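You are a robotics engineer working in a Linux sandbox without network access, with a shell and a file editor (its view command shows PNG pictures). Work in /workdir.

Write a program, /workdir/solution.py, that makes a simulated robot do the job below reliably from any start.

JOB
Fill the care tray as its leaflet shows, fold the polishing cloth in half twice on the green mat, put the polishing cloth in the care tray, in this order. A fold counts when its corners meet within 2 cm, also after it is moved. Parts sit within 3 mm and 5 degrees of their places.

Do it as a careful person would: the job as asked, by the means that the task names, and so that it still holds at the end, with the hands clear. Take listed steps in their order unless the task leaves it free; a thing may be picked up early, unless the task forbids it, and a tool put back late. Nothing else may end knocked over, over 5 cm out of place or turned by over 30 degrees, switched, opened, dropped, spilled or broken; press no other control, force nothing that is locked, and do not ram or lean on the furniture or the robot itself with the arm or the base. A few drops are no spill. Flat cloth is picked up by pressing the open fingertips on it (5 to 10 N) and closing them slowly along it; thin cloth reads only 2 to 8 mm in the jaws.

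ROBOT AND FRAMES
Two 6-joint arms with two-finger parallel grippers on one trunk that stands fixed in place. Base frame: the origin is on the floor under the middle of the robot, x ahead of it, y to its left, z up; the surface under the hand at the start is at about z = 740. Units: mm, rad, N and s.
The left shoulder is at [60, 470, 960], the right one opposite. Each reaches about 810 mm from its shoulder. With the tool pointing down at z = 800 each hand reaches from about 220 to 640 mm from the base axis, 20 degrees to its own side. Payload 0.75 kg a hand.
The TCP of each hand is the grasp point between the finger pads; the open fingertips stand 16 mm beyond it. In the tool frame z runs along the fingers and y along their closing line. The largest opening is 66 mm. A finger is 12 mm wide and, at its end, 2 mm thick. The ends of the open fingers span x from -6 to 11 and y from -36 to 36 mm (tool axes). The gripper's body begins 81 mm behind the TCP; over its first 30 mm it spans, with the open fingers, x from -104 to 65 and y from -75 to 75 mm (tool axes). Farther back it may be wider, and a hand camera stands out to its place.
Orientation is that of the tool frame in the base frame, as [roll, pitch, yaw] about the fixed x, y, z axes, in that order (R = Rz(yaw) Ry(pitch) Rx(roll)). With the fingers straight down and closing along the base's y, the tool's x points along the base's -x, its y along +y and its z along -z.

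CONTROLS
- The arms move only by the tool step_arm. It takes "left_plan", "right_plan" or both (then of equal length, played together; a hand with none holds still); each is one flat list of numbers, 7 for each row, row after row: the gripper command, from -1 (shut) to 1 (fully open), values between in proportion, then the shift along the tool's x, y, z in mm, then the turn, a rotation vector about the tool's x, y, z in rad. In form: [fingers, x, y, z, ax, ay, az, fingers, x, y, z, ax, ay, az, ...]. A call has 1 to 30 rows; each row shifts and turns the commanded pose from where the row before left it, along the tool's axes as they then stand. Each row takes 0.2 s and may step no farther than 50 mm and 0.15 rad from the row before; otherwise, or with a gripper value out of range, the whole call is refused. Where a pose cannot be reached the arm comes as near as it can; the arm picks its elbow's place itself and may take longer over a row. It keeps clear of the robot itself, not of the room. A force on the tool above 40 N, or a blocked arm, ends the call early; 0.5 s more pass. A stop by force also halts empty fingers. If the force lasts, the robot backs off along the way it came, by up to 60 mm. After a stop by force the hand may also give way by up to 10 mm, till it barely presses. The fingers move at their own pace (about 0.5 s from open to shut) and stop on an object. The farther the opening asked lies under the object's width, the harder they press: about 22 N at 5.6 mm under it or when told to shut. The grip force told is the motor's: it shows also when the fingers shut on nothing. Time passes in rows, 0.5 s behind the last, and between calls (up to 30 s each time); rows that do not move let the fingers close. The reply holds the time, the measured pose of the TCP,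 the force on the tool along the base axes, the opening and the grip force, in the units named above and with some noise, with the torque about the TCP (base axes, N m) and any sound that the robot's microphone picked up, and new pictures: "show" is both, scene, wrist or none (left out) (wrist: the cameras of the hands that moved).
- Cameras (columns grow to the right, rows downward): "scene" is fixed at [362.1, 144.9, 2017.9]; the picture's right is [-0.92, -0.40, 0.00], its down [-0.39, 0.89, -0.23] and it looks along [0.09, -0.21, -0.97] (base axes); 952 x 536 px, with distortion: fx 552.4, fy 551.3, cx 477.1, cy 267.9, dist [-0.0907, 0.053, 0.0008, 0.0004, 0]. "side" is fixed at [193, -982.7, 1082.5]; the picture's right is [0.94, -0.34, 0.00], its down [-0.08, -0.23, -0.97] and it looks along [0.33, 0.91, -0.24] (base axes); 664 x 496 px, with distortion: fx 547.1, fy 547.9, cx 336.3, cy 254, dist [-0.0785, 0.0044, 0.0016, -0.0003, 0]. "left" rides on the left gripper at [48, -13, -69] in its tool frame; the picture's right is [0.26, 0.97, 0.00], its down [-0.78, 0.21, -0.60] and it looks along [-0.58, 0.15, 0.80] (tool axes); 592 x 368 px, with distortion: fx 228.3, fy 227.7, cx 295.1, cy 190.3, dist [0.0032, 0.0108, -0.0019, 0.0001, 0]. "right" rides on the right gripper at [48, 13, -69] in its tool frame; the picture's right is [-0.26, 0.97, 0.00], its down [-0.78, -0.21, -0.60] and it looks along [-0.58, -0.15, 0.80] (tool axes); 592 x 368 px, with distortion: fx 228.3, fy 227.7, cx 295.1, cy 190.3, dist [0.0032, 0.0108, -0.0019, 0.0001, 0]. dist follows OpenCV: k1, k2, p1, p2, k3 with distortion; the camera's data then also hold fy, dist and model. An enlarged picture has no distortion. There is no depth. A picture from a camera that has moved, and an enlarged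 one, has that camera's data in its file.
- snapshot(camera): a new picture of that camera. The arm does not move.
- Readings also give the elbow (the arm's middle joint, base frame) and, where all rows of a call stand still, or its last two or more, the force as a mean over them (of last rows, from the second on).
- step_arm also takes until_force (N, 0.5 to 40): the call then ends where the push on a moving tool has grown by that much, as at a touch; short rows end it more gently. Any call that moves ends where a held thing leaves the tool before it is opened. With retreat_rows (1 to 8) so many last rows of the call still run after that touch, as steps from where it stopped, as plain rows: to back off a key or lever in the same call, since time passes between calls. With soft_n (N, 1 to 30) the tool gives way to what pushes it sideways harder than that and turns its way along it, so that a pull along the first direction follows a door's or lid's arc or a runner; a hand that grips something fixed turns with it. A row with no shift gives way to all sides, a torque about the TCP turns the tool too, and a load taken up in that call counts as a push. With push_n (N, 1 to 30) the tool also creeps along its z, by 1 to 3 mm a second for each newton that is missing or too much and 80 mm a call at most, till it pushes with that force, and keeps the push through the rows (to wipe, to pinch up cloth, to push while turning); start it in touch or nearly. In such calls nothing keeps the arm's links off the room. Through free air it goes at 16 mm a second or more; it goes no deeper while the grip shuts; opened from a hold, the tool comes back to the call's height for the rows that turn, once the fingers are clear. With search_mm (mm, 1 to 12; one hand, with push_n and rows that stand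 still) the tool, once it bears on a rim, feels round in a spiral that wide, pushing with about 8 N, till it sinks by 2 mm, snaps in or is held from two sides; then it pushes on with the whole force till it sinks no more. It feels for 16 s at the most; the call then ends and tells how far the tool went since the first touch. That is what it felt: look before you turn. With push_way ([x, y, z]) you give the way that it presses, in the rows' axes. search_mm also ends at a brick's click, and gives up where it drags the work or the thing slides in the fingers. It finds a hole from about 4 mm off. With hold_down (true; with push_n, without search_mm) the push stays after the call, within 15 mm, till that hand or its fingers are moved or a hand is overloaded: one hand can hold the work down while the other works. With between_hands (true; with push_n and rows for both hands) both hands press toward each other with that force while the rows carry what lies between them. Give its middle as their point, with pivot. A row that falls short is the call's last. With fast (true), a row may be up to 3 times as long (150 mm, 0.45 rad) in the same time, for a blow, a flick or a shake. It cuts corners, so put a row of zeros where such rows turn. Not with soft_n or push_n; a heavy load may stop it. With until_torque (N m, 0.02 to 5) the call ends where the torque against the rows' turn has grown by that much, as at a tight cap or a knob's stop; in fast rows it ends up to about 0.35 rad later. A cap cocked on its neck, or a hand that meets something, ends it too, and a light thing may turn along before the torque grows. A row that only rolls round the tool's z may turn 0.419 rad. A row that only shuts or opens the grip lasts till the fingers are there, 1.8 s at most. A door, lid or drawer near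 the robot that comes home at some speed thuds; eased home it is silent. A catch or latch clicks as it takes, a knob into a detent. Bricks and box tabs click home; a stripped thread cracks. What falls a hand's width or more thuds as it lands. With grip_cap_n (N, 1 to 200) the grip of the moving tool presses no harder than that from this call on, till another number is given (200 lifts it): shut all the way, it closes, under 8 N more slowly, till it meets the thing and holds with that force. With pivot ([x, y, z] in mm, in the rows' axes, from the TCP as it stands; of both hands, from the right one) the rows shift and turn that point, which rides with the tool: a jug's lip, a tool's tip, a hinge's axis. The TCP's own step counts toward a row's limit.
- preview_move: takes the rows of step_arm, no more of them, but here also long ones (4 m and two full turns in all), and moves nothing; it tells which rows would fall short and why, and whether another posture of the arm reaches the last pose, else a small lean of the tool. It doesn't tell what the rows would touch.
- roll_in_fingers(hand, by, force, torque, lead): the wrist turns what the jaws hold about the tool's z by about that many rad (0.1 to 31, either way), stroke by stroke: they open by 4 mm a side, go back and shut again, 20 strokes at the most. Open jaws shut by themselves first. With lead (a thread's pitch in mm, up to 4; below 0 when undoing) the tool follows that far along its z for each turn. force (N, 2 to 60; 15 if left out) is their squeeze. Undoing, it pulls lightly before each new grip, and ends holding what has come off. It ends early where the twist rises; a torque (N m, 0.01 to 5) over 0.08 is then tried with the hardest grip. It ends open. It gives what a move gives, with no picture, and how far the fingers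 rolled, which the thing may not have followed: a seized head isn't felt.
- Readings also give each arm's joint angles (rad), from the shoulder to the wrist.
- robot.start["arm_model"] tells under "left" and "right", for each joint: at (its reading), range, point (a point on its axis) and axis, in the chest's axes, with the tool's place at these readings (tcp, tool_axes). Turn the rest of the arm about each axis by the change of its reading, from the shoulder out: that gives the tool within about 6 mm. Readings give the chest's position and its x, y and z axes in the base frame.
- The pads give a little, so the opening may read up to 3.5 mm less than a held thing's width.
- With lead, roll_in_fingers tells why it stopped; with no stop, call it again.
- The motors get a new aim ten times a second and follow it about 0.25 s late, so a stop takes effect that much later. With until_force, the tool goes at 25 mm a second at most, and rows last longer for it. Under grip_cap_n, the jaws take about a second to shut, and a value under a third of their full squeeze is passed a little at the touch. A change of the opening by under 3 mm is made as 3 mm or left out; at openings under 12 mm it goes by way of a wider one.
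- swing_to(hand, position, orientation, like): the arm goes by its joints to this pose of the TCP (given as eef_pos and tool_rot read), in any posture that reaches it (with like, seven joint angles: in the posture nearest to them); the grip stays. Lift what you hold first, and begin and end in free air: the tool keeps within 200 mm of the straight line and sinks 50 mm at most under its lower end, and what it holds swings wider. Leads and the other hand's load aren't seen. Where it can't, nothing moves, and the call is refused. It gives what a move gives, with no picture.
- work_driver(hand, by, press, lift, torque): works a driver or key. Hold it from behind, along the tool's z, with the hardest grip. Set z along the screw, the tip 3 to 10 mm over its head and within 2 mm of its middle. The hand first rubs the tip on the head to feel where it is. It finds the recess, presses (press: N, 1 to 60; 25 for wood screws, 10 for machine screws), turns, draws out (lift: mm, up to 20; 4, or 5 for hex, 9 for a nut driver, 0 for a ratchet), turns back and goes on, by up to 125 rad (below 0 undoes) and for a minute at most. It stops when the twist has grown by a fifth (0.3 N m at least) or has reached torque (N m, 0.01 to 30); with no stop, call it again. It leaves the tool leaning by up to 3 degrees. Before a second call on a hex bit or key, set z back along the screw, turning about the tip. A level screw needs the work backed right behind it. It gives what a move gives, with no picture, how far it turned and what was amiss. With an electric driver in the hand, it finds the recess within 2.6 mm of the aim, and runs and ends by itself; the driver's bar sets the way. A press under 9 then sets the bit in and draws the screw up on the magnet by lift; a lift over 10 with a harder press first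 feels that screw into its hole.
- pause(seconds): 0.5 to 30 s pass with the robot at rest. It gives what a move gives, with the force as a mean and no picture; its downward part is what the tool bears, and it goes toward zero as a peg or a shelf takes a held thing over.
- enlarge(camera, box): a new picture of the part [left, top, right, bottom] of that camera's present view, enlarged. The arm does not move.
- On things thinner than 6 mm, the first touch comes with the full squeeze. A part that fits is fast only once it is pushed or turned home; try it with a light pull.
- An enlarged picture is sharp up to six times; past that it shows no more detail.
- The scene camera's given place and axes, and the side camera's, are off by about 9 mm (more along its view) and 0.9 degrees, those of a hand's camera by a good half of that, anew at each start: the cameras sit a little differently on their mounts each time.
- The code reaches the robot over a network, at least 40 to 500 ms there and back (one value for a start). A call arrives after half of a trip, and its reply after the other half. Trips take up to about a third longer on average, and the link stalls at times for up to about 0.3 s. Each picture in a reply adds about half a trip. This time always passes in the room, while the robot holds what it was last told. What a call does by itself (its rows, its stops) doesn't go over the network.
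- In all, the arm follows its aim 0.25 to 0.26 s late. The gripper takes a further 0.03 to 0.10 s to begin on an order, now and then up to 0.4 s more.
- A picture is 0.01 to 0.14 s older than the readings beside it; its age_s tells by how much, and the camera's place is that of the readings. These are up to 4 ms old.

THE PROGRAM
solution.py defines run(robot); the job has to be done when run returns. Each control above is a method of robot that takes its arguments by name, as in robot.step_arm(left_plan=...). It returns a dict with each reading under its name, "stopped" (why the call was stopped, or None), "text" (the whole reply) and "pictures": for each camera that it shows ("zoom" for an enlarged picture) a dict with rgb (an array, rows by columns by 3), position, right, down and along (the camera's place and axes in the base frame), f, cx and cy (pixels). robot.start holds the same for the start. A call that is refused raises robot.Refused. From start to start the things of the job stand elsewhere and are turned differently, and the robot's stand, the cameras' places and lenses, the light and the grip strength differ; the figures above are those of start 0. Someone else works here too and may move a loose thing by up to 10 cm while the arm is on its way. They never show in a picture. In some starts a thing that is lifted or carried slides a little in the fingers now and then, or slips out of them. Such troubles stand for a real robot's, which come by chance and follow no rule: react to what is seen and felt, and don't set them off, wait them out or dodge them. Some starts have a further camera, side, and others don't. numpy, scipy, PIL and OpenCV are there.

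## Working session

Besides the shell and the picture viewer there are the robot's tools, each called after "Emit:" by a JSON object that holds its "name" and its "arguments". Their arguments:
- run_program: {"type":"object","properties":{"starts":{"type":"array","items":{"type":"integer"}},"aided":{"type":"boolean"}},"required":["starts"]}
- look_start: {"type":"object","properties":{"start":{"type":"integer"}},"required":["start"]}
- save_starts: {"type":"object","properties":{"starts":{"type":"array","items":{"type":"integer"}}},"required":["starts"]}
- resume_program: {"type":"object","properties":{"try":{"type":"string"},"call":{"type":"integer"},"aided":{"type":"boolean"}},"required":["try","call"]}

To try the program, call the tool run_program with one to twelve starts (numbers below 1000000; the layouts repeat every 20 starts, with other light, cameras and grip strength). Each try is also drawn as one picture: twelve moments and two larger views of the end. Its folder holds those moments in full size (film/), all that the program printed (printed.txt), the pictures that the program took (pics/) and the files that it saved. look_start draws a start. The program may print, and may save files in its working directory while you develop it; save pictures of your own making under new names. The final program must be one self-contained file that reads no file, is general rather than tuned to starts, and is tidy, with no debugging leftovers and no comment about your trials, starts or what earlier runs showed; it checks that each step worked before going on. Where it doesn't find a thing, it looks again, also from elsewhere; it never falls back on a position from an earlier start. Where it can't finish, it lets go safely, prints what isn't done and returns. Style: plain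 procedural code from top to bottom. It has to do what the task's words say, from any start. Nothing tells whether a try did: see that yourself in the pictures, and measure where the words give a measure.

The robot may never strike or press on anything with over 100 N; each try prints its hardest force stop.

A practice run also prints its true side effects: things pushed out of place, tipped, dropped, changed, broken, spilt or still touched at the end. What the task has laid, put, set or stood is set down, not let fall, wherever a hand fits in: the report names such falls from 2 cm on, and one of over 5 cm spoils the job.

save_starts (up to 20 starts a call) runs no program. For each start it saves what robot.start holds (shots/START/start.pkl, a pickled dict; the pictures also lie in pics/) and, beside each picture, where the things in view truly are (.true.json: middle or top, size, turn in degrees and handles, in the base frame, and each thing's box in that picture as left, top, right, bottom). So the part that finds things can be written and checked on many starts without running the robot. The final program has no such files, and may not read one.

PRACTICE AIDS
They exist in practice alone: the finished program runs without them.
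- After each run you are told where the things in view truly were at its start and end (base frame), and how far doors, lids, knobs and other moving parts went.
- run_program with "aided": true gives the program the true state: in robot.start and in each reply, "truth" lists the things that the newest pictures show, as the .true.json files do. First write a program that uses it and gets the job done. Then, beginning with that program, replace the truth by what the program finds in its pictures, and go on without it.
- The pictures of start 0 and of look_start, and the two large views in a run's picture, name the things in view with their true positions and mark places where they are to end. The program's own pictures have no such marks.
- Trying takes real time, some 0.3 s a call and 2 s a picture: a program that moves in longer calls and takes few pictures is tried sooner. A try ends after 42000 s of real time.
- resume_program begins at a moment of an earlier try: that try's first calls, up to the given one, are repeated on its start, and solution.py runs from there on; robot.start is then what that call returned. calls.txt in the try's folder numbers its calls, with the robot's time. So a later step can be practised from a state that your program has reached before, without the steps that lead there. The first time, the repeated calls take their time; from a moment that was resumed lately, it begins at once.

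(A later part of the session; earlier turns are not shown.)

Emit:
{"name": "run_program", "arguments": {"starts": [500,501,502,503,504,505,506,507,508,509,510,511]}}

```text
start 500: the program ran to its end; ended at 739 s after 324 calls; force stops 0; side effects: none; picture: runs/107_start500/film.png
truly, at the start (base frame, mm): polish tin middle [408.0, 77.0, 759.0], turned 51.0 degrees; oil bottle middle [417.0, 250.0, 784.0], turned 156.0 degrees; wax brush middle [477.0, 109.0, 781.0], turned 90.0 degrees; beech touch up pen middle [550.0, 120.0, 792.0], turned -90.0 degrees; white touch up pen middle [550.0, 200.0, 792.0], turned -90.0 degrees; beech filler stick middle [453.0, 163.0, 770.0], turned -41.0 degrees; white filler stick middle [630.0, 123.0, 770.0], turned 21.0 degrees; polishing cloth middle [532.0, -113.0, 744.0], its own corners [[380.0, 14.0, 743.0], [398.0, -263.0, 743.0], [683.0, -231.0, 743.0], [668.0, 24.0, 743.0]], 94% lying open; green mat top [520.0, -115.0, 742.0], turned -90.0 degrees; care tray top [576.0, -420.0, 744.0], turned -90.0 degrees; care tray middle [520.0, -420.0, 755.0], turned -90.0 degrees
truly, at the end (base frame, mm): polish tin middle [399.0, -354.0, 764.0], turned 28.0 degrees; oil bottle middle [446.0, -401.0, 790.0], turned 91.0 degrees; wax brush middle [384.0, -415.0, 787.0], turned 5.0 degrees; beech touch up pen middle [451.0, -456.0, 794.0], turned -134.0 degrees; white touch up pen middle [451.0, -501.0, 794.0], turned -115.0 degrees; beech filler stick middle [395.0, -456.0, 776.0], turned -89.0 degrees; white filler stick middle [396.0, -500.0, 776.0], turned -90.0 degrees; polishing cloth middle [578.0, -434.0, 748.0], its own corners [[646.0, -497.0, 750.0], [641.0, -502.0, 745.0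], [638.0, -506.0, 746.0], [646.0, -501.0, 748.0]], 26% lying open; green mat top [520.0, -115.0, 742.0], turned -90.0 degrees; care tray top [576.0, -420.0, 744.0], turned -90.0 degrees; riser side middle [415.0, -730.0, 780.0], turned 90.0 degrees; riser divider middle [485.0, -730.0, 780.0], turned 90.0 degrees; care tray middle [520.0, -420.0, 755.0], turned -90.0 degrees; riser side middle [555.0, -730.0, 780.0], turned 90.0 degrees
The parts and the folded cloth are in the tray.

start 501: the program ran to its end; ended at 724 s after 341 calls; force stops 1, the hardest at 40 N; side effects: none; picture: runs/107_start501/film.png
truly, at the start (base frame, mm): polish tin middle [390.0, 226.0, 758.0], turned -56.0 degrees; oil bottle middle [627.0, 172.0, 784.0], turned 140.0 degrees; wax brush middle [643.0, 236.0, 781.0], turned -105.0 degrees; beech touch up pen middle [500.0, 170.0, 792.0], turned -90.0 degrees; white touch up pen middle [500.0, 250.0, 792.0], turned -90.0 degrees; beech filler stick middle [301.0, 187.0, 770.0], turned 121.0 degrees; white filler stick middle [412.0, 150.0, 770.0], turned -106.0 degrees; polishing cloth middle [482.0, -29.0, 744.0], its own corners [[330.0, 98.0, 743.0], [348.0, -179.0, 743.0], [633.0, -147.0, 743.0], [618.0, 108.0, 743.0]], 94% lying open; green mat top [470.0, -65.0, 742.0], turned -90.0 degrees; care tray top [526.0, -370.0, 744.0], turned -90.0 degrees; care tray middle [470.0, -370.0, 755.0], turned -90.0 degrees; small drawer box middle [570.0, 530.0, 762.0], turned -90.0 degrees
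truly, at the end (base frame, mm): polish tin middle [347.0, -305.0, 764.0], turned -104.0 degrees; oil bottle middle [396.0, -350.0, 790.0], turned 70.0 degrees; wax brush middle [332.0, -366.0, 787.0], turned 149.0 degrees; beech touch up pen middle [399.0, -406.0, 794.0], turned -127.0 degrees; white touch up pen middle [399.0, -450.0, 794.0], turned -146.0 degrees; beech filler stick middle [344.0, -406.0, 776.0], turned 91.0 degrees; white filler stick middle [345.0, -450.0, 776.0], turned -91.0 degrees; polishing cloth middle [521.0, -386.0, 748.0], its own corners [[588.0, -447.0, 750.0], [579.0, -456.0, 745.0], [582.0, -458.0, 747.0], [589.0, -454.0, 749.0]], 26% lying open; green mat top [470.0, -65.0, 742.0], turned -90.0 degrees; care tray top [526.0, -370.0, 744.0], turned -90.0 degrees; riser side middle [365.0, -680.0, 780.0], turned 90.0 degrees; riser divider middle [435.0, -680.0, 780.0], turned 90.0 degrees; riser side middle [505.0, -680.0, 780.0], turned 90.0 degrees; care tray middle [470.0, -370.0, 755.0], turned -90.0 degrees; small drawer box middle [570.0, 530.0, 762.0], turned -90.0 degrees
The parts and the folded cloth are in the tray.

start 502: the program ran to its end; ended at 712 s after 351 calls; force stops 0; side effects: none; picture: runs/107_start502/film.png
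truly, at the start (base frame, mm): polish tin middle [659.0, 257.0, 758.0], turned -84.0 degrees; oil bottle middle [431.0, 317.0, 784.0], turned -110.0 degrees; wax brush middle [576.0, 201.0, 781.0], turned 81.0 degrees; beech touch up pen middle [500.0, 220.0, 792.0], turned -90.0 degrees; white touch up pen middle [500.0, 300.0, 792.0], turned -90.0 degrees; beech filler stick middle [585.0, 294.0, 770.0], turned -67.0 degrees; white filler stick middle [360.0, 213.0, 770.0], turned 85.0 degrees; polishing cloth middle [479.0, -26.0, 745.0], its own corners [[321.0, 93.0, 743.0], [353.0, -183.0, 743.0], [636.0, -136.0, 743.0], [608.0, 118.0, 743.0]], 94% lying open; green mat top [470.0, -15.0, 742.0], turned -90.0 degrees; care tray top [526.0, -320.0, 744.0], turned -90.0 degrees; care tray middle [470.0, -320.0, 755.0], turned -90.0 degrees; small drawer box middle [570.0, 580.0, 762.0], turned -90.0 degrees
truly, at the end (base frame, mm): polish tin middle [349.0, -255.0, 764.0], turned -150.0 degrees; oil bottle middle [396.0, -301.0, 790.0], turned -179.0 degrees; wax brush middle [333.0, -316.0, 787.0], turned 39.0 degrees; beech touch up pen middle [401.0, -356.0, 794.0], turned -124.0 degrees; white touch up pen middle [400.0, -401.0, 794.0], turned -132.0 degrees; beech filler stick middle [345.0, -356.0, 776.0], turned -89.0 degrees; white filler stick middle [345.0, -401.0, 776.0], turned 89.0 degrees; polishing cloth middle [532.0, -338.0, 748.0], its own corners [[589.0, -404.0, 753.0], [592.0, -413.0, 745.0], [592.0, -415.0, 747.0], [587.0, -413.0, 752.0]], 26% lying open; green mat top [470.0, -15.0, 742.0], turned -90.0 degrees; care tray top [526.0, -320.0, 744.0], turned -90.0 degrees; riser side middle [365.0, -630.0, 780.0], turned 90.0 degrees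; riser divider middle [435.0, -630.0, 780.0], turned 90.0 degrees; riser side middle [505.0, -630.0, 780.0], turned 90.0 degrees; small drawer box middle [570.0, 580.0, 762.0], turned -90.0 degrees; care tray middle [470.0, -320.0, 755.0], turned -90.0 degrees
The parts and the folded cloth are in the tray.

start 503: the program ran to its end; ended at 971 s after 441 calls; force stops 0; side effects: none; picture: runs/107_start503/film.png
truly, at the start (base frame, mm): polish tin middle [368.0, 330.0, 758.0], turned -145.0 degrees; oil bottle middle [591.0, 291.0, 784.0], turned 178.0 degrees; wax brush middle [396.0, 414.0, 781.0], turned 82.0 degrees; beech touch up pen middle [500.0, 270.0, 792.0], turned -90.0 degrees; white touch up pen middle [500.0, 350.0, 792.0], turned -90.0 degrees; beech filler stick middle [425.0, 257.0, 770.0], turned -60.0 degrees; white filler stick middle [314.0, 255.0, 770.0], turned 44.0 degrees; polishing cloth middle [479.0, 44.0, 744.0], its own corners [[339.0, 185.0, 743.0], [331.0, -93.0, 743.0], [618.0, -87.0, 743.0], [627.0, 168.0, 743.0]], 94% lying open; green mat top [470.0, 35.0, 742.0], turned -90.0 degrees; care tray top [526.0, -270.0, 744.0], turned -90.0 degrees; care tray middle [470.0, -270.0, 755.0], turned -90.0 degrees
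truly, at the end (base frame, mm): polish tin middle [345.0, -205.0, 764.0], turned 169.0 degrees; oil bottle middle [395.0, -250.0, 790.0], turned 102.0 degrees; wax brush middle [330.0, -266.0, 787.0], turned -7.0 degrees; beech touch up pen middle [398.0, -305.0, 794.0], turned -128.0 degrees; white touch up pen middle [397.0, -350.0, 794.0], turned -124.0 degrees; beech filler stick middle [343.0, -307.0, 776.0], turned -90.0 degrees; white filler stick middle [343.0, -351.0, 776.0], turned 90.0 degrees; polishing cloth middle [522.0, -279.0, 748.0], its own corners [[595.0, -342.0, 752.0], [592.0, -337.0, 745.0], [592.0, -336.0, 747.0], [593.0, -349.0, 749.0]], 26% lying open; green mat top [470.0, 35.0, 742.0], turned -90.0 degrees; care tray top [524.0, -271.0, 744.0], turned -90.0 degrees; riser side middle [365.0, -580.0, 780.0], turned 90.0 degrees; riser divider middle [435.0, -580.0, 780.0], turned 90.0 degrees; riser side middle [505.0, -580.0, 780.0], turned 90.0 degrees; small drawer box middle [570.0, 630.0, 762.0], turned -90.0 degrees; care tray middle [468.0, -271.0, 755.0], turned -90.0 degrees
Trying again: the white stick did not go into its hole.
Trying again: the left hand may hold only the upper layer.
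The parts and the folded cloth are in the tray.

start 504: the program ran to its end; ended at 728 s after 352 calls; force stops 0; side effects: none; picture: runs/107_start504/film.png
truly, at the start (base frame, mm): polish tin middle [411.0, 280.0, 758.0], turned -16.0 degrees; oil bottle middle [305.0, 204.0, 784.0], turned 141.0 degrees; wax brush middle [626.0, 303.0, 781.0], turned -102.0 degrees; beech touch up pen middle [500.0, 220.0, 792.0], turned -90.0 degrees; white touch up pen middle [500.0, 300.0, 792.0], turned -90.0 degrees; beech filler stick middle [534.0, 290.0, 770.0], turned -53.0 degrees; white filler stick middle [345.0, 358.0, 770.0], turned 68.0 degrees; polishing cloth middle [478.0, -18.0, 744.0], its own corners [[334.0, 118.0, 743.0], [335.0, -160.0, 743.0], [621.0, -145.0, 743.0], [622.0, 111.0, 743.0]], 94% lying open; green mat top [470.0, -15.0, 742.0], turned -90.0 degrees; care tray top [526.0, -320.0, 744.0], turned -90.0 degrees; care tray middle [470.0, -320.0, 755.0], turned -90.0 degrees
truly, at the end (base frame, mm): polish tin middle [348.0, -255.0, 764.0], turned -72.0 degrees; oil bottle middle [397.0, -300.0, 790.0], turned 109.0 degrees; wax brush middle [332.0, -316.0, 787.0], turned 150.0 degrees; beech touch up pen middle [400.0, -355.0, 794.0], turned -127.0 degrees; white touch up pen middle [399.0, -400.0, 794.0], turned -138.0 degrees; beech filler stick middle [346.0, -356.0, 776.0], turned -89.0 degrees; white filler stick middle [345.0, -400.0, 776.0], turned 90.0 degrees; polishing cloth middle [525.0, -335.0, 748.0], its own corners [[586.0, -401.0, 750.0], [591.0, -404.0, 745.0], [591.0, -406.0, 747.0], [585.0, -406.0, 749.0]], 25% lying open; green mat top [470.0, -15.0, 742.0], turned -90.0 degrees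; care tray top [526.0, -320.0, 744.0], turned -90.0 degrees; riser side middle [365.0, -630.0, 780.0], turned 90.0 degrees; riser divider middle [435.0, -630.0, 780.0], turned 90.0 degrees; riser side middle [505.0, -630.0, 780.0], turned 90.0 degrees; small drawer box middle [570.0, 580.0, 762.0], turned -90.0 degrees; care tray middle [470.0, -320.0, 755.0], turned -90.0 degrees
The parts and the folded cloth are in the tray.

start 505: the program ran to its end; ended at 849 s after 411 calls; force stops 1, the hardest at 40 N; side effects: none; picture: runs/107_start505/film.png
truly, at the start (base frame, mm): polish tin middle [612.0, 318.0, 758.0], turned -7.0 degrees; oil bottle middle [294.0, 393.0, 784.0], turned -30.0 degrees; wax brush middle [376.0, 254.0, 781.0], turned -67.0 degrees; beech touch up pen middle [450.0, 220.0, 792.0], turned -90.0 degrees; white touch up pen middle [450.0, 300.0, 792.0], turned -90.0 degrees; beech filler stick middle [528.0, 281.0, 770.0], turned -44.0 degrees; white filler stick middle [427.0, 367.0, 770.0], turned -178.0 degrees; polishing cloth middle [425.0, -5.0, 744.0], its own corners [[283.0, 133.0, 743.0], [280.0, -144.0, 743.0], [566.0, -134.0, 743.0], [571.0, 121.0, 743.0]], 93% lying open; green mat top [420.0, -15.0, 742.0], turned -90.0 degrees; care tray top [476.0, -320.0, 744.0], turned -90.0 degrees; care tray middle [420.0, -320.0, 755.0], turned -90.0 degrees
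truly, at the end (base frame, mm): polish tin middle [293.0, -258.0, 764.0], turned -63.0 degrees; oil bottle middle [341.0, -304.0, 790.0], turned -72.0 degrees; wax brush middle [277.0, -320.0, 787.0], turned -157.0 degrees; beech touch up pen middle [345.0, -360.0, 794.0], turned -125.0 degrees; white touch up pen middle [345.0, -405.0, 794.0], turned -139.0 degrees; beech filler stick middle [290.0, -361.0, 776.0], turned -89.0 degrees; white filler stick middle [291.0, -405.0, 776.0], turned 89.0 degrees; polishing cloth middle [474.0, -340.0, 748.0], its own corners [[537.0, -404.0, 751.0], [540.0, -411.0, 746.0], [537.0, -413.0, 747.0], [537.0, -410.0, 749.0]], 27% lying open; green mat top [420.0, -15.0, 742.0], turned -90.0 degrees; care tray top [471.0, -323.0, 744.0], turned -90.0 degrees; riser side middle [315.0, -630.0, 780.0], turned 90.0 degrees; riser divider middle [385.0, -630.0, 780.0], turned 90.0 degrees; riser side middle [455.0, -630.0, 780.0], turned 90.0 degrees; small drawer box middle [520.0, 580.0, 762.0], turned -90.0 degrees; care tray middle [415.0, -324.0, 755.0], turned -90.0 degrees; riser back middle [615.0, -710.0, 780.0], turned -90.0 degrees
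Trying again: the beech stick did not go into its hole.
The parts and the folded cloth are in the tray.

start 506: the program ran to its end; ended at 700 s after 338 calls; force stops 0; side effects: none; picture: runs/107_start506/film.png
truly, at the start (base frame, mm): polish tin middle [363.0, 207.0, 758.0], turned -30.0 degrees; oil bottle middle [640.0, 254.0, 784.0], turned -147.0 degrees; wax brush middle [442.0, 289.0, 781.0], turned -5.0 degrees; beech touch up pen middle [500.0, 220.0, 792.0], turned -90.0 degrees; white touch up pen middle [500.0, 300.0, 792.0], turned -90.0 degrees; beech filler stick middle [389.0, 284.0, 770.0], turned 134.0 degrees; white filler stick middle [299.0, 235.0, 770.0], turned 4.0 degrees; polishing cloth middle [462.0, 0.0, 744.0], its own corners [[311.0, 129.0, 743.0], [326.0, -149.0, 743.0], [612.0, -120.0, 743.0], [600.0, 136.0, 743.0]], 94% lying open; green mat top [470.0, -15.0, 742.0], turned -90.0 degrees; care tray top [526.0, -320.0, 744.0], turned -90.0 degrees; care tray middle [470.0, -320.0, 755.0], turned -90.0 degrees
truly, at the end (base frame, mm): polish tin middle [349.0, -255.0, 764.0], turned -79.0 degrees; oil bottle middle [397.0, -300.0, 790.0], turned 130.0 degrees; wax brush middle [332.0, -315.0, 787.0], turned -108.0 degrees; beech touch up pen middle [401.0, -355.0, 794.0], turned -136.0 degrees; white touch up pen middle [399.0, -399.0, 794.0], turned -138.0 degrees; beech filler stick middle [346.0, -356.0, 776.0], turned 90.0 degrees; white filler stick middle [345.0, -400.0, 776.0], turned 90.0 degrees; polishing cloth middle [524.0, -339.0, 749.0], its own corners [[591.0, -403.0, 753.0], [583.0, -412.0, 745.0], [582.0, -414.0, 747.0], [587.0, -409.0, 751.0]], 26% lying open;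 green mat top [470.0, -15.0, 742.0], turned -90.0 degrees; care tray top [526.0, -320.0, 744.0], turned -90.0 degrees; riser side middle [365.0, -630.0, 780.0], turned 90.0 degrees; riser divider middle [435.0, -630.0, 780.0], turned 90.0 degrees; riser side middle [505.0, -630.0, 780.0], turned 90.0 degrees; care tray middle [470.0, -320.0, 755.0], turned -90.0 degrees; small drawer box middle [570.0, 580.0, 762.0], turned -90.0 degrees
The parts and the folded cloth are in the tray.

start 507: the program ran to its end; ended at 876 s after 425 calls; force stops 0; side effects: none; picture: runs/107_start507/film.png
truly, at the start (base frame, mm): polish tin middle [297.0, 352.0, 758.0], turned -122.0 degrees; oil bottle middle [494.0, 353.0, 784.0], turned -66.0 degrees; wax brush middle [674.0, 273.0, 781.0], turned -173.0 degrees; beech touch up pen middle [450.0, 270.0, 792.0], turned -90.0 degrees; white touch up pen middle [450.0, 350.0, 792.0], turned -90.0 degrees; beech filler stick middle [375.0, 408.0, 770.0], turned 78.0 degrees; white filler stick middle [296.0, 229.0, 770.0], turned 102.0 degrees; polishing cloth middle [425.0, 51.0, 744.0], its own corners [[266.0, 169.0, 743.0], [299.0, -107.0, 743.0], [582.0, -59.0, 743.0], [553.0, 196.0, 743.0]], 94% lying open; green mat top [420.0, 35.0, 742.0], turned -90.0 degrees; care tray top [476.0, -270.0, 744.0], turned -90.0 degrees; care tray middle [420.0, -270.0, 755.0], turned -90.0 degrees
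truly, at the end (base frame, mm): polish tin middle [297.0, -205.0, 764.0], turned 151.0 degrees; oil bottle middle [346.0, -250.0, 790.0], turned -157.0 degrees; wax brush middle [282.0, -267.0, 787.0], turned 94.0 degrees; beech touch up pen middle [350.0, -305.0, 794.0], turned -130.0 degrees; white touch up pen middle [349.0, -350.0, 794.0], turned -132.0 degrees; beech filler stick middle [295.0, -307.0, 776.0], turned 91.0 degrees; white filler stick middle [294.0, -351.0, 776.0], turned 89.0 degrees; polishing cloth middle [470.0, -276.0, 748.0], its own corners [[544.0, -342.0, 752.0], [542.0, -332.0, 745.0], [544.0, -330.0, 747.0], [537.0, -352.0, 749.0]], 27% lying open; green mat top [420.0, 35.0, 742.0], turned -90.0 degrees; care tray top [475.0, -270.0, 744.0], turned -90.0 degrees; riser side middle [315.0, -580.0, 780.0], turned 90.0 degrees; riser divider middle [385.0, -580.0, 780.0], turned 90.0 degrees; riser side middle [455.0, -580.0, 780.0], turned 90.0 degrees; small drawer box middle [520.0, 630.0, 762.0], turned -90.0 degrees; care tray middle [419.0, -270.0, 755.0], turned -90.0 degrees; riser back middle [615.0, -660.0, 780.0], turned -90.0 degrees
Trying again: the beech stick did not go into its hole.
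Trying again: the left hand may hold only the upper layer.
The parts and the folded cloth are in the tray.

start 508: the program ran to its end; ended at 711 s after 337 calls; force stops 0; side effects: none; picture: runs/107_start508/film.png
truly, at the start (base frame, mm): polish tin middle [384.0, 371.0, 758.0], turned 94.0 degrees; oil bottle middle [541.0, 319.0, 784.0], turned -16.0 degrees; wax brush middle [461.0, 475.0, 781.0], turned 172.0 degrees; beech touch up pen middle [500.0, 320.0, 792.0], turned -90.0 degrees; white touch up pen middle [500.0, 400.0, 792.0], turned -90.0 degrees; beech filler stick middle [667.0, 292.0, 770.0], turned 77.0 degrees; white filler stick middle [645.0, 460.0, 770.0], turned -85.0 degrees; polishing cloth middle [481.0, 89.0, 744.0], its own corners [[327.0, 214.0, 743.0], [349.0, -63.0, 743.0], [634.0, -27.0, 743.0], [615.0, 228.0, 743.0]], 94% lying open; green mat top [470.0, 85.0, 742.0], turned -90.0 degrees; care tray top [526.0, -220.0, 744.0], turned -90.0 degrees; care tray middle [470.0, -220.0, 755.0], turned -90.0 degrees; small drawer box middle [570.0, 680.0, 762.0], turned -90.0 degrees
truly, at the end (base frame, mm): polish tin middle [347.0, -154.0, 764.0], turned 34.0 degrees; oil bottle middle [397.0, -200.0, 790.0], turned -84.0 degrees; wax brush middle [333.0, -216.0, 787.0], turned 67.0 degrees; beech touch up pen middle [400.0, -255.0, 794.0], turned -162.0 degrees; white touch up pen middle [399.0, -300.0, 794.0], turned -131.0 degrees; beech filler stick middle [345.0, -257.0, 776.0], turned 91.0 degrees; white filler stick middle [345.0, -300.0, 776.0], turned -92.0 degrees; polishing cloth middle [523.0, -237.0, 748.0], its own corners [[594.0, -298.0, 751.0], [593.0, -304.0, 745.0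], [592.0, -305.0, 746.0], [592.0, -303.0, 749.0]], 26% lying open; green mat top [470.0, 85.0, 742.0], turned -90.0 degrees; care tray top [526.0, -220.0, 744.0], turned -90.0 degrees; riser side middle [365.0, -530.0, 780.0], turned 90.0 degrees; riser divider middle [435.0, -530.0, 780.0], turned 90.0 degrees; riser side middle [505.0, -530.0, 780.0], turned 90.0 degrees; small drawer box middle [570.0, 680.0, 762.0], turned -90.0 degrees
The parts and the folded cloth are in the tray.

start 509: the program ran to its end; ended at 751 s after 378 calls; force stops 0; side effects: none; picture: runs/107_start509/film.png
truly, at the start (base frame, mm): polish tin middle [462.0, 392.0, 758.0], turned 62.0 degrees; oil bottle middle [323.0, 239.0, 784.0], turned -144.0 degrees; wax brush middle [681.0, 169.0, 781.0], turned -97.0 degrees; beech touch up pen middle [500.0, 220.0, 792.0], turned -90.0 degrees; white touch up pen middle [500.0, 300.0, 792.0], turned -90.0 degrees; beech filler stick middle [340.0, 292.0, 770.0], turned 137.0 degrees; white filler stick middle [430.0, 268.0, 770.0], turned -160.0 degrees; polishing cloth middle [475.0, -32.0, 744.0], its own corners [[315.0, 85.0, 743.0], [351.0, -191.0, 743.0], [633.0, -140.0, 743.0], [602.0, 114.0, 743.0]], 94% lying open; green mat top [470.0, -15.0, 742.0], turned -90.0 degrees; care tray top [526.0, -320.0, 744.0], turned -90.0 degrees; small drawer box middle [570.0, 580.0, 762.0], turned -90.0 degrees; care tray middle [470.0, -320.0, 755.0], turned -90.0 degrees
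truly, at the end (base frame, mm): polish tin middle [348.0, -255.0, 764.0], turned -3.0 degrees; oil bottle middle [395.0, -301.0, 790.0], turned -158.0 degrees; wax brush middle [331.0, -316.0, 787.0], turned -152.0 degrees; beech touch up pen middle [400.0, -356.0, 794.0], turned -131.0 degrees; white touch up pen middle [399.0, -401.0, 794.0], turned -114.0 degrees; beech filler stick middle [345.0, -356.0, 776.0], turned 90.0 degrees; white filler stick middle [344.0, -400.0, 776.0], turned -90.0 degrees; polishing cloth middle [520.0, -329.0, 748.0], its own corners [[594.0, -392.0, 754.0], [587.0, -389.0, 745.0], [589.0, -388.0, 747.0], [593.0, -401.0, 747.0]], 27% lying open; green mat top [470.0, -15.0, 742.0], turned -90.0 degrees; care tray top [525.0, -321.0, 744.0], turned -90.0 degrees; riser side middle [365.0, -630.0, 780.0], turned 90.0 degrees; riser divider middle [435.0, -630.0, 780.0], turned 90.0 degrees; riser side middle [505.0, -630.0, 780.0], turned 90.0 degrees; care tray middle [469.0, -320.0, 755.0], turned -90.0 degrees; small drawer box middle [570.0, 580.0, 762.0], turned -90.0 degrees
Trying again: the left hand may hold only the upper layer.
The parts and the folded cloth are in the tray.

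start 510: the program ran to its end; ended at 675 s after 340 calls; force stops 0; side effects: none; picture: runs/107_start510/film.png
truly, at the start (base frame, mm): polish tin middle [328.0, 381.0, 758.0], turned -175.0 degrees; oil bottle middle [584.0, 407.0, 784.0], turned 144.0 degrees; wax brush middle [694.0, 265.0, 781.0], turned 14.0 degrees; beech touch up pen middle [500.0, 270.0, 792.0], turned -90.0 degrees; white touch up pen middle [500.0, 350.0, 792.0], turned -90.0 degrees; beech filler stick middle [383.0, 291.0, 770.0], turned -90.0 degrees; white filler stick middle [324.0, 458.0, 770.0], turned 32.0 degrees; polishing cloth middle [482.0, 60.0, 744.0], its own corners [[338.0, 197.0, 743.0], [339.0, -81.0, 743.0], [625.0, -67.0, 743.0], [626.0, 189.0, 743.0]], 95% lying open; green mat top [470.0, 35.0, 742.0], turned -90.0 degrees; care tray top [526.0, -270.0, 744.0], turned -90.0 degrees; care tray middle [470.0, -270.0, 755.0], turned -90.0 degrees
truly, at the end (base frame, mm): polish tin middle [347.0, -203.0, 764.0], turned 161.0 degrees; oil bottle middle [396.0, -250.0, 790.0], turned 55.0 degrees; wax brush middle [332.0, -266.0, 787.0], turned -87.0 degrees; beech touch up pen middle [400.0, -305.0, 794.0], turned -127.0 degrees; white touch up pen middle [400.0, -349.0, 794.0], turned -146.0 degrees; beech filler stick middle [346.0, -305.0, 776.0], turned -90.0 degrees; white filler stick middle [346.0, -350.0, 776.0], turned -90.0 degrees; polishing cloth middle [526.0, -283.0, 748.0], its own corners [[592.0, -344.0, 752.0], [592.0, -351.0, 745.0], [592.0, -353.0, 747.0], [592.0, -350.0, 750.0]], 26% lying open; green mat top [470.0, 35.0, 742.0], turned -90.0 degrees; care tray top [526.0, -270.0, 744.0], turned -90.0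 degrees; riser side middle [365.0, -580.0, 780.0], turned 90.0 degrees; riser divider middle [435.0, -580.0, 780.0], turned 90.0 degrees; riser side middle [505.0, -580.0, 780.0], turned 90.0 degrees; small drawer box middle [570.0, 630.0, 762.0], turned -90.0 degrees; care tray middle [470.0, -270.0, 755.0], turned -90.0 degrees
The parts and the folded cloth are in the tray.

start 511: the program ran to its end; ended at 727 s after 341 calls; force stops 0; side effects: none; picture: runs/107_start511/film.png
truly, at the start (base frame, mm): polish tin middle [316.0, 386.0, 758.0], turned 70.0 degrees; oil bottle middle [511.0, 368.0, 784.0], turned 174.0 degrees; wax brush middle [648.0, 268.0, 781.0], turned -154.0 degrees; beech touch up pen middle [500.0, 220.0, 792.0], turned -90.0 degrees; white touch up pen middle [500.0, 300.0, 792.0], turned -90.0 degrees; beech filler stick middle [367.0, 216.0, 770.0], turned 123.0 degrees; white filler stick middle [295.0, 227.0, 770.0], turned -24.0 degrees; polishing cloth middle [469.0, -30.0, 744.0], its own corners [[319.0, 100.0, 743.0], [332.0, -177.0, 743.0], [617.0, -151.0, 743.0], [608.0, 105.0, 743.0]], 94% lying open; green mat top [470.0, -15.0, 742.0], turned -90.0 degrees; care tray top [526.0, -320.0, 744.0], turned -90.0 degrees; care tray middle [470.0, -320.0, 755.0], turned -90.0 degrees
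truly, at the end (base frame, mm): polish tin middle [348.0, -253.0, 764.0], turned -20.0 degrees; oil bottle middle [397.0, -299.0, 790.0], turned 99.0 degrees; wax brush middle [332.0, -316.0, 787.0], turned 114.0 degrees; beech touch up pen middle [401.0, -355.0, 794.0], turned -144.0 degrees; white touch up pen middle [400.0, -399.0, 794.0], turned -132.0 degrees; beech filler stick middle [345.0, -356.0, 776.0], turned 91.0 degrees; white filler stick middle [345.0, -400.0, 776.0], turned -90.0 degrees; polishing cloth middle [524.0, -331.0, 748.0], its own corners [[585.0, -396.0, 751.0], [590.0, -401.0, 745.0], [591.0, -403.0, 747.0], [585.0, -401.0, 749.0]], 27% lying open; green mat top [470.0, -15.0, 742.0], turned -90.0 degrees; care tray top [526.0, -320.0, 744.0], turned -90.0 degrees; riser side middle [365.0, -630.0, 780.0], turned 90.0 degrees; riser divider middle [435.0, -630.0, 780.0], turned 90.0 degrees; riser side middle [505.0, -630.0, 780.0], turned 90.0 degrees; care tray middle [470.0, -320.0, 755.0], turned -90.0 degrees; small drawer box middle [570.0, 580.0, 762.0], turned -90.0 degrees
The parts and the folded cloth are in the tray.
```

```bash
cd /workdir
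ls runs/107_start507 | head; ls runs/107_start507/pics | wc -l; tail -130 runs/107_start507/calls.txt | cut -c1-200
```

```text
calls.txt
film
film.png
pics
printed.txt
solution.py
280
296 597.9 s step_arm
297 602.8 s step_arm
298 603.0 s enlarge
299 605.0 s step_arm
300 608.5 s step_arm
301 608.6 s enlarge
302 611.2 s step_arm
303 612.9 s step_arm
304 613.1 s enlarge
305 617.8 s step_arm
306 618.0 s enlarge
307 618.2 s enlarge
308 622.9 s step_arm
309 623.0 s enlarge
310 625.0 s step_arm
311 625.2 s enlarge
312 627.4 s step_arm
313 627.5 s enlarge
314 629.4 s step_arm
315 629.6 s enlarge
316 632.2 s step_arm
317 632.4 s snapshot
318 632.7 s enlarge
319 638.9 s step_arm
320 644.9 s step_arm
321 645.0 s enlarge
322 647.1 s step_arm
323 648.9 s step_arm
324 653.1 s step_arm
325 654.8 s step_arm
326 656.5 s step_arm
327 659.2 s step_arm
328 661.7 s step_arm
329 663.8 s step_arm
330 665.3 s step_arm
331 668.7 s step_arm
332 671.6 s step_arm
333 673.3 s step_arm
334 676.8 s step_arm
335 681.9 s step_arm
336 682.8 s step_arm
337 684.6 s step_arm
338 688.0 s step_arm
339 692.6 s step_arm
340 697.2 s step_arm
341 697.3 s snapshot
342 697.6 s enlarge
343 697.9 s snapshot
344 698.2 s enlarge
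345 702.8 s step_arm
346 702.9 s enlarge
347 704.9 s step_arm
348 706.7 s step_arm
349 708.4 s step_arm
350 711.3 s step_arm
351 716.2 s step_arm
352 717.9 s step_arm
353 719.4 s step_arm
354 721.1 s step_arm
355 722.8 s step_arm
356 724.7 s step_arm
357 726.8 s step_arm
358 730.1 s step_arm
359 730.3 s snapshot
360 730.6 s enlarge
361 735.4 s step_arm
362 735.6 s enlarge
363 737.4 s step_arm
364 739.3 s step_arm
365 741.0 s step_arm
366 743.9 s step_arm
367 748.2 s step_arm
368 749.9 s step_arm
369 751.4 s step_arm
370 753.3 s step_arm
371 753.4 s enlarge
372 759.5 s step_arm
373 761.5 s step_arm
374 763.6 s step_arm
375 768.0 s step_arm
376 768.2 s snapshot
377 768.5 s enlarge
378 768.7 s snapshot
379 769.0 s enlarge
380 774.7 s step_arm
381 774.9 s enlarge
382 779.6 s step_arm
383 781.0 s step_arm
384 782.8 s step_arm
385 786.0 s step_arm
386 787.8 s step_arm
387 791.8 s step_arm
388 792.0 s snapshot
389 792.2 s enlarge
390 797.5 s step_arm
391 797.7 s enlarge
392 802.4 s step_arm
393 803.8 s step_arm
394 805.5 s step_arm
395 808.2 s step_arm
396 810.5 s step_arm
397 812.4 s step_arm
398 817.0 s step_arm
399 817.1 s snapshot
400 817.4 s enlarge
401 822.7 s step_arm
402 822.9 s enlarge
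403 827.3 s step_arm
404 827.5 s snapshot
405 827.8 s enlarge
406 828.1 s enlarge
407 833.9 s step_arm
408 834.0 s enlarge
409 835.8 s step_arm
410 837.6 s step_arm
411 839.3 s step_arm
412 842.0 s step_arm
413 845.9 s step_arm
414 852.4 s step_arm
415 854.7 s step_arm
416 856.1 s step_arm
417 859.5 s step_arm
418 859.6 s enlarge
419 864.1 s step_arm
420 868.8 s step_arm
421 870.3 s step_arm
422 872.6 s step_arm
423 875.5 s step_arm
424 875.8 s snapshot
425 876.0 s enlarge
```

View /workdir/runs/107_start507/film.png

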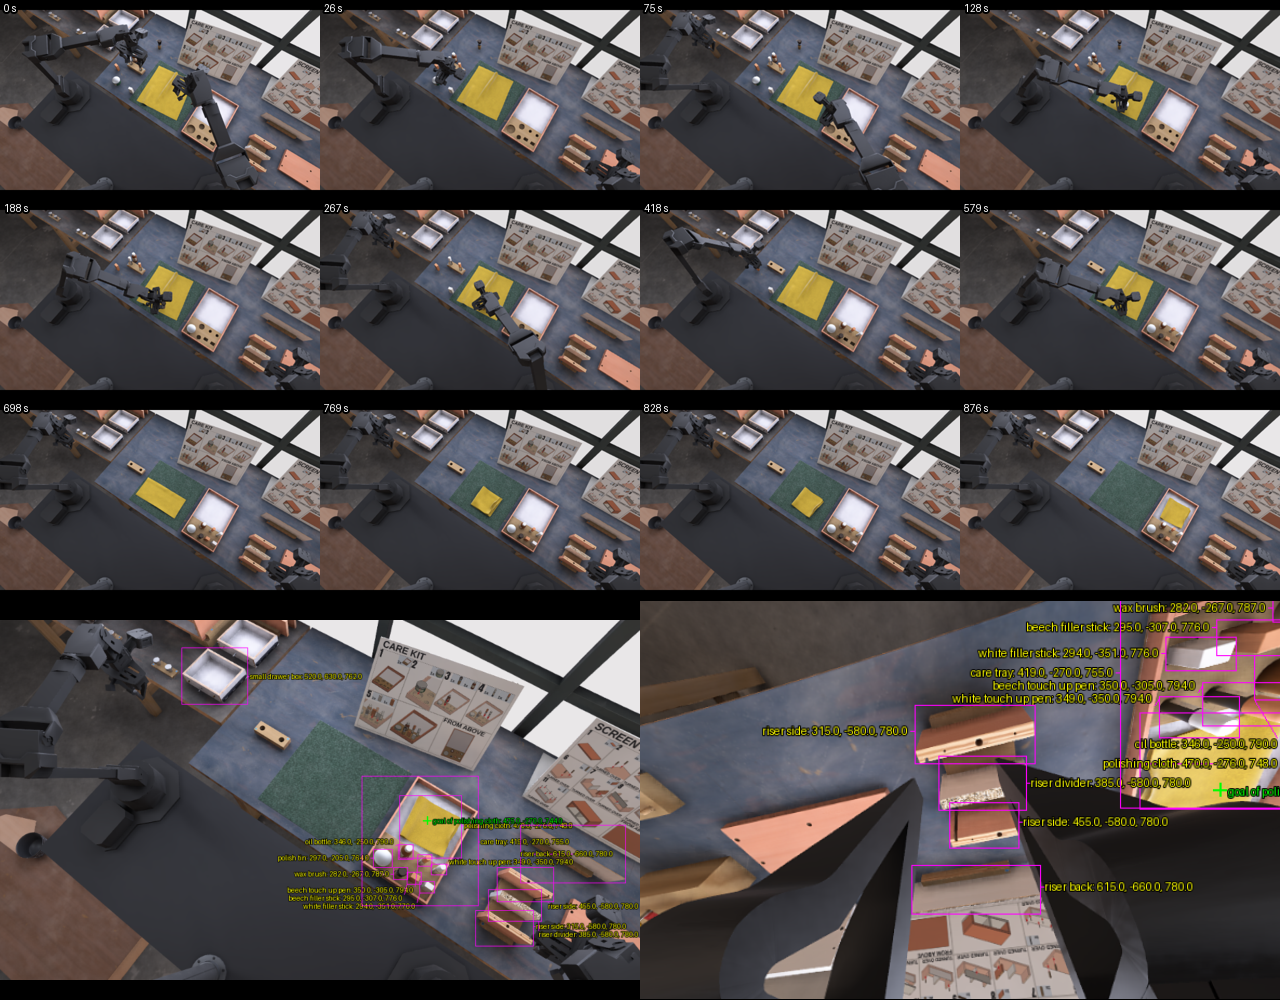

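```bash
cd /workdir && ls runs/107_start507/pics | tail -50 | tr '\n' ' '; cat d54.py; cat montage.py; cat devhook.py | head -120
```

```text
386_scene.json 386_scene.png 387_zoom.json 387_zoom.png 389_zoom.json 389_zoom.png 402_scene.json 402_scene.png 403_zoom.json 403_zoom.png 405_zoom.json 405_zoom.png 414_zoom.json 414_zoom.png 419_scene.json 419_scene.png 420_zoom.json 420_zoom.png 421_scene.json 421_scene.png 422_zoom.json 422_zoom.png 424_zoom.json 424_zoom.png 431_scene.json 431_scene.png 432_zoom.json 432_zoom.png 434_zoom.json 434_zoom.png 442_scene.json 442_scene.png 443_zoom.json 443_zoom.png 445_zoom.json 445_zoom.png 447_scene.json 447_scene.png 448_zoom.json 448_zoom.png 449_zoom.json 449_zoom.png 451_zoom.json 451_zoom.png 461_zoom.json 461_zoom.png 468_scene.json 468_scene.png 469_zoom.json 469_zoom.png import pickle,sys,cv2,numpy as np
from montage import montage
L=pickle.load(open(f'runs/{sys.argv[1]}/log.pkl','rb')); ims=[]
a,b=int(sys.argv[2]),int(sys.argv[3])
for k in range(a,b+1):
    n,kw,r=L[k]
    for c,p in r['pictures'].items():
        im=cv2.resize(cv2.imdecode(p['png'],1),(420,260),interpolation=cv2.INTER_AREA); cv2.putText(im,f"call {k} {kw.get('camera')}",(30,14),0,.5,(0,0,255),1); ims.append(im)
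    if len(sys.argv)>4 and n=='step_arm': print(k,[round(x) for x in r['right_eef_pos']],r['right_force'],r['right_finger_gap'],(r['stopped'] or '')[:60], r['text'][r['text'].find('sound'):][:60] if 'sound' in r['text'] else '')
montage(ims,3,'v/a.png')
import cv2, numpy as np, sys
def montage(files, cols, out, scale=1.0, labels=None):
    ims=[cv2.imread(f) if isinstance(f,str) else f for f in files]
    ims=[cv2.resize(i,None,fx=scale,fy=scale,interpolation=cv2.INTER_AREA if scale<1 else cv2.INTER_CUBIC) for i in ims]
    h=max(i.shape[0] for i in ims); w=max(i.shape[1] for i in ims)
    rows=(len(ims)+cols-1)//cols
    M=np.zeros((rows*h,cols*w,3),np.uint8)
    for k,i in enumerate(ims):
        r,c=divmod(k,cols); M[r*h:r*h+i.shape[0],c*w:c*w+i.shape[1]]=i
        lab=labels[k] if labels else (files[k].split('/')[-1] if isinstance(files[k],str) else str(k))
        cv2.putText(M,str(lab),(c*w+4,r*h+16),0,0.5,(0,0,255),1)
    cv2.imwrite(out,M)
if __name__=='__main__':
    montage(sys.argv[4:],int(sys.argv[2]),sys.argv[1],float(sys.argv[3]))


# ================================================================ development only
import pickle as _pickle, time as _time, traceback as _tb
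np.set_printoptions(precision=2, suppress=True, linewidth=170)
import builtins as _b
def note(*a): _b.print(*a, file=open('notes.txt', 'a'))
class _Logger:
    def __init__(s, robot):
        s._r = robot; s.start = robot.start; s.Refused = robot.Refused; s.log = [('start', {}, s._pack(robot.start))]
    def _pack(s, r):
        d = dict(r); d['pictures'] = {}
        for c, p in (r.get('pictures') or {}).items():
            p = dict(p); p['png'] = cv2.imencode('.png', p.pop('rgb')[:, :, ::-1], [cv2.IMWRITE_PNG_COMPRESSION, 1])[1]; d['pictures'][c] = p
        return d
    def __getattr__(s, name):
        def f(**kw):
            r = getattr(s._r, name)(**kw)
            if r.get('stopped') and 'as was asked' not in r['stopped']: note('   !!', len(s.log), r['stopped'][:110])
            s.log.append((name, kw, s._pack(r))); return r
        return f
def _truth(r): return {t['name'].replace('touch up ', '').replace('filler ', '') + ('_top' if 'top' in t else ''): t for t in r.get('truth', [])}
_run = run
def run(robot):
    if getattr(robot, 'replaying', False) is True: return _run(robot)
    lg = _Logger(robot); t = _time.process_time()
    try: _run(lg)
    except Exception: _tb.print_exc()
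    finally:
        _pickle.dump(lg.log, open('log.pkl', 'wb')); print('cpu', round(_time.process_time() - t, 1))
def _save(w, name):
    d = dict(vars(w)); n = len(w.robot.log) - 1 + getattr(w, 'calls0', 0); d.pop('robot'); d.pop('reading'); d['calls0'] = n
    _pickle.dump(d, open(f'ckpt_{name}.pkl', 'wb')); note('checkpoint', name, 'after call', n)
def _load(robot, run, name):
    import glob
    w = SimpleNamespace(**_pickle.load(open(glob.glob(f'/workdir/runs/{run}/ckpt_{name}.pkl')[0], 'rb')))
    w.robot, w.reading = robot, robot.start
    for a in w.arms.values(): vars(a).setdefault('holds', None); vars(a).setdefault('held', None); vars(a).setdefault('load', 0.0); vars(a).setdefault('barred', []); vars(a).setdefault('trail', [])
    for v in w.lenses.values(): vars(v).setdefault('size', np.array(v.hidden.shape[::-1]))
    vars(w).setdefault('first_look', w.lenses['scene']); vars(w).setdefault('scooped_again', False); vars(w).setdefault('casts', {}); vars(w).setdefault('misses', [])
    return w
def _snap(w, cam='scene', around=None):
    if around is None: return call(w, 'snapshot', camera=cam)
    v = make_view(w.sidepic, cam) if cam == 'side' else w.lenses[cam]
    v.pose = v.told
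    px = project(v, around); size = np.array(v.rgb.shape[1::-1]); half = size / 2 * np.clip((np.ptp(px, axis=0) / size).max(), 1 / 6, 0.9)
    mid = np.clip((px.min(0) + px.max(0)) / 2, half, size - half)
    return call(w, 'enlarge', camera=cam, box=[float(x) for x in np.r_[mid - half, mid + half]])
def _state(w, hands=HANDS):
    return ' '.join(f"{h[0]}: p{true_pose(w, h)[:3, 3].round(1)} F{np.array(w.reading[h + '_force'])} gap {w.reading[h + '_finger_gap']} {w.reading[h + '_finger_force']}" for h in hands)
def _mine(w, r, p):
    m = _truth(r).get('green mat_top'); w.true_mat = m['top'] if m else w.true_mat
    return carry(mat_pose(w), np.array(p, float) - w.true_mat + [0, 0, 2])
def _corners(w, tag=''):
    r = _snap(w, 'scene', carry(mat_pose(w), oblong((0, -100, 0), (200, 330), 2)[:, 0])); c = _truth(r).get('polishing cloth')
    if c is None: note(tag, 'cloth not seen'); return None
    C = _mine(w, r, c['own_corners']); w.hull = _mine(w, r, c['corners']); note(tag, C.round().astype(int).tolist(), 'hull', w.hull[:, :2].round().astype(int).tolist(), c['top_z'], c['lies_open']); return C
def _side(w):
    if w.sidepic is not None: _snap(w, 'side', carry(mat_pose(w), oblong((0, -100, 50), (200, 200), 2)[:, 0]))

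def _last_truth(w):
    for _, _, r in w.robot.log[::-1]:
        if r.get('pictures'): return r
def _judge(w, tag, snap=False):
    if 'truth' not in w.robot.start: return
    if snap: _snap(w, 'scene', carry(mat_pose(w), oblong((0, 0, 0), (200, 220), 2)[:, 0]))
    r = _last_truth(w); c = _truth(r).get('polishing cloth')
    if c is None: note(tag, 'cloth not seen'); return
    C = _mine(w, r, c['own_corners']); d = lambda a, b: (C[a] - C[b]).round().astype(int).tolist(); n = lambda a, b: round(float(np.linalg.norm(C[a] - C[b])))
    if tag == 'FOLD1': note(tag, 'gaps', n(0, 3), n(1, 2), d(0, 3), d(1, 2), 'top', c['top_z'])
    else: note(tag, 'worst', max(n(a, b) for a in range(4) for b in range(a)), 'from FR: NR', d(1, 2), 'NL', d(0, 2), 'FL', d(3, 2), 'top', c['top_z'])
    if tag == 'BAY': note('   hull in bay', (carry(np.linalg.inv(tray_pose(w)), _mine(w, r, c['corners']))[:, :2] - [BAY_MIDDLE, 0]).round().tolist())
def _hang(w):
    if 'truth' not in w.robot.start: return
    r = _snap(w, 'scene', carry(mat_pose(w), oblong((0, 0, 80), (200, 220), 2)[:, 0])); c = _truth(r).get('polishing cloth')
    if c is None: return
    C = _mine(w, r, c['own_corners']); note('   HANG near, far', [round(true_pose(w, h)[2, 3] - C[k, 2]) for h, k in (('left', 0), ('left', 3), ('right', 1), ('right', 2))])
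def _fake(w):
    w.seated = list(PARTS); w.parts = {n: hole_pose(w, n) for n in PARTS}
    for _, _, r in w.robot.log:
        m = _truth(r).get('green mat_top')
        if m: w.true_mat = m['top']

def _film(w, hand):
    if not getattr(w, 'film', False): return
    p = true_pose(w, hand)[:3, 3]; note('   film', _state(w, [hand]))
    _snap(w, 'side', np.array([p + (x, y, z) for x in (-110, 110) for y in (-60, 60) for z in (min(-90, 730 - p[2]), 50)])); _snap(w, hand); _judge(w, '   now')
def _sidepic(w):
    import json
    d = json.load(open('/workdir/runs/033_start12/pics/000_side.json')); L = _pickle.load(open('/workdir/runs/033_start12/log.pkl', 'rb'))
    p = dict(L[0][2]['pictures']['side']); p['rgb'] = cv2.imdecode(p['png'], 1); w.sidepic = p; w.film = True

def _start_no():
    import os
    return int(os.getcwd().split('start')[-1].split('_')[0])
def _own(w):
    r = _snap(w, 'scene', carry(mat_pose(w), oblong((-60, 0, 0), (140, 200), 2)[:, 0])); c = _truth(r).get('polishing cloth')
    return _mine(w, r, c['own_corners'])

def _close0(w, hand):
    if getattr(w, 'close', False): look(w, hand, carry(true_pose(w, hand), [(x, y, 0) for x in (-25, 25) for y in (-45, 45)]))

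_PEEKS = []
def _peek(w, hand, edge, inward, v):
    _PEEKS.append((edge, inward, v.pose, v.focal, v.centre, v.rgb, v.hidden, w.casts[hand])); _pickle.dump(_PEEKS, open('peeks.pkl', 'wb'))
def _shot(w, hand):
    look(w, hand, carry(true_pose(w, hand), [(x, y, z) for x in (-25, 25) for y in (-70, 70) for z in (-10, 40)]))
def _limit(w):
    T = _truth(w.robot.start); m = w.true_mat; lim = 99
    for n, t in T.items():
        if n in PARTS and t['centre'][0] < m[0] + 25 + max(0, 467 - m[0]) - 30 + t['size'][0] / 2: lim = min(lim, t['centre'][1] - t['size'][0] / 2 - 5 - (m[1] + 150))
    w.pull_limit = lim; note('pull limit', lim)

_RIDGES = []
def _ridge(w, hand):
    v = look(w, hand, carry(true_pose(w, hand), [(x, y, 0) for x in (-10, 35) for y in (-30, 30)]))
    _RIDGES.append((hand, true_pose(w, hand), v.pose, v.focal, v.centre, cv2.imencode('.png', v.rgb)[1], np.packbits(v.hidden), w.casts[hand])); _pickle.dump(_RIDGES, open('ridges.pkl', 'wb'))

_CORN = []
def _keep_corner(w, v, corner, tag):
```

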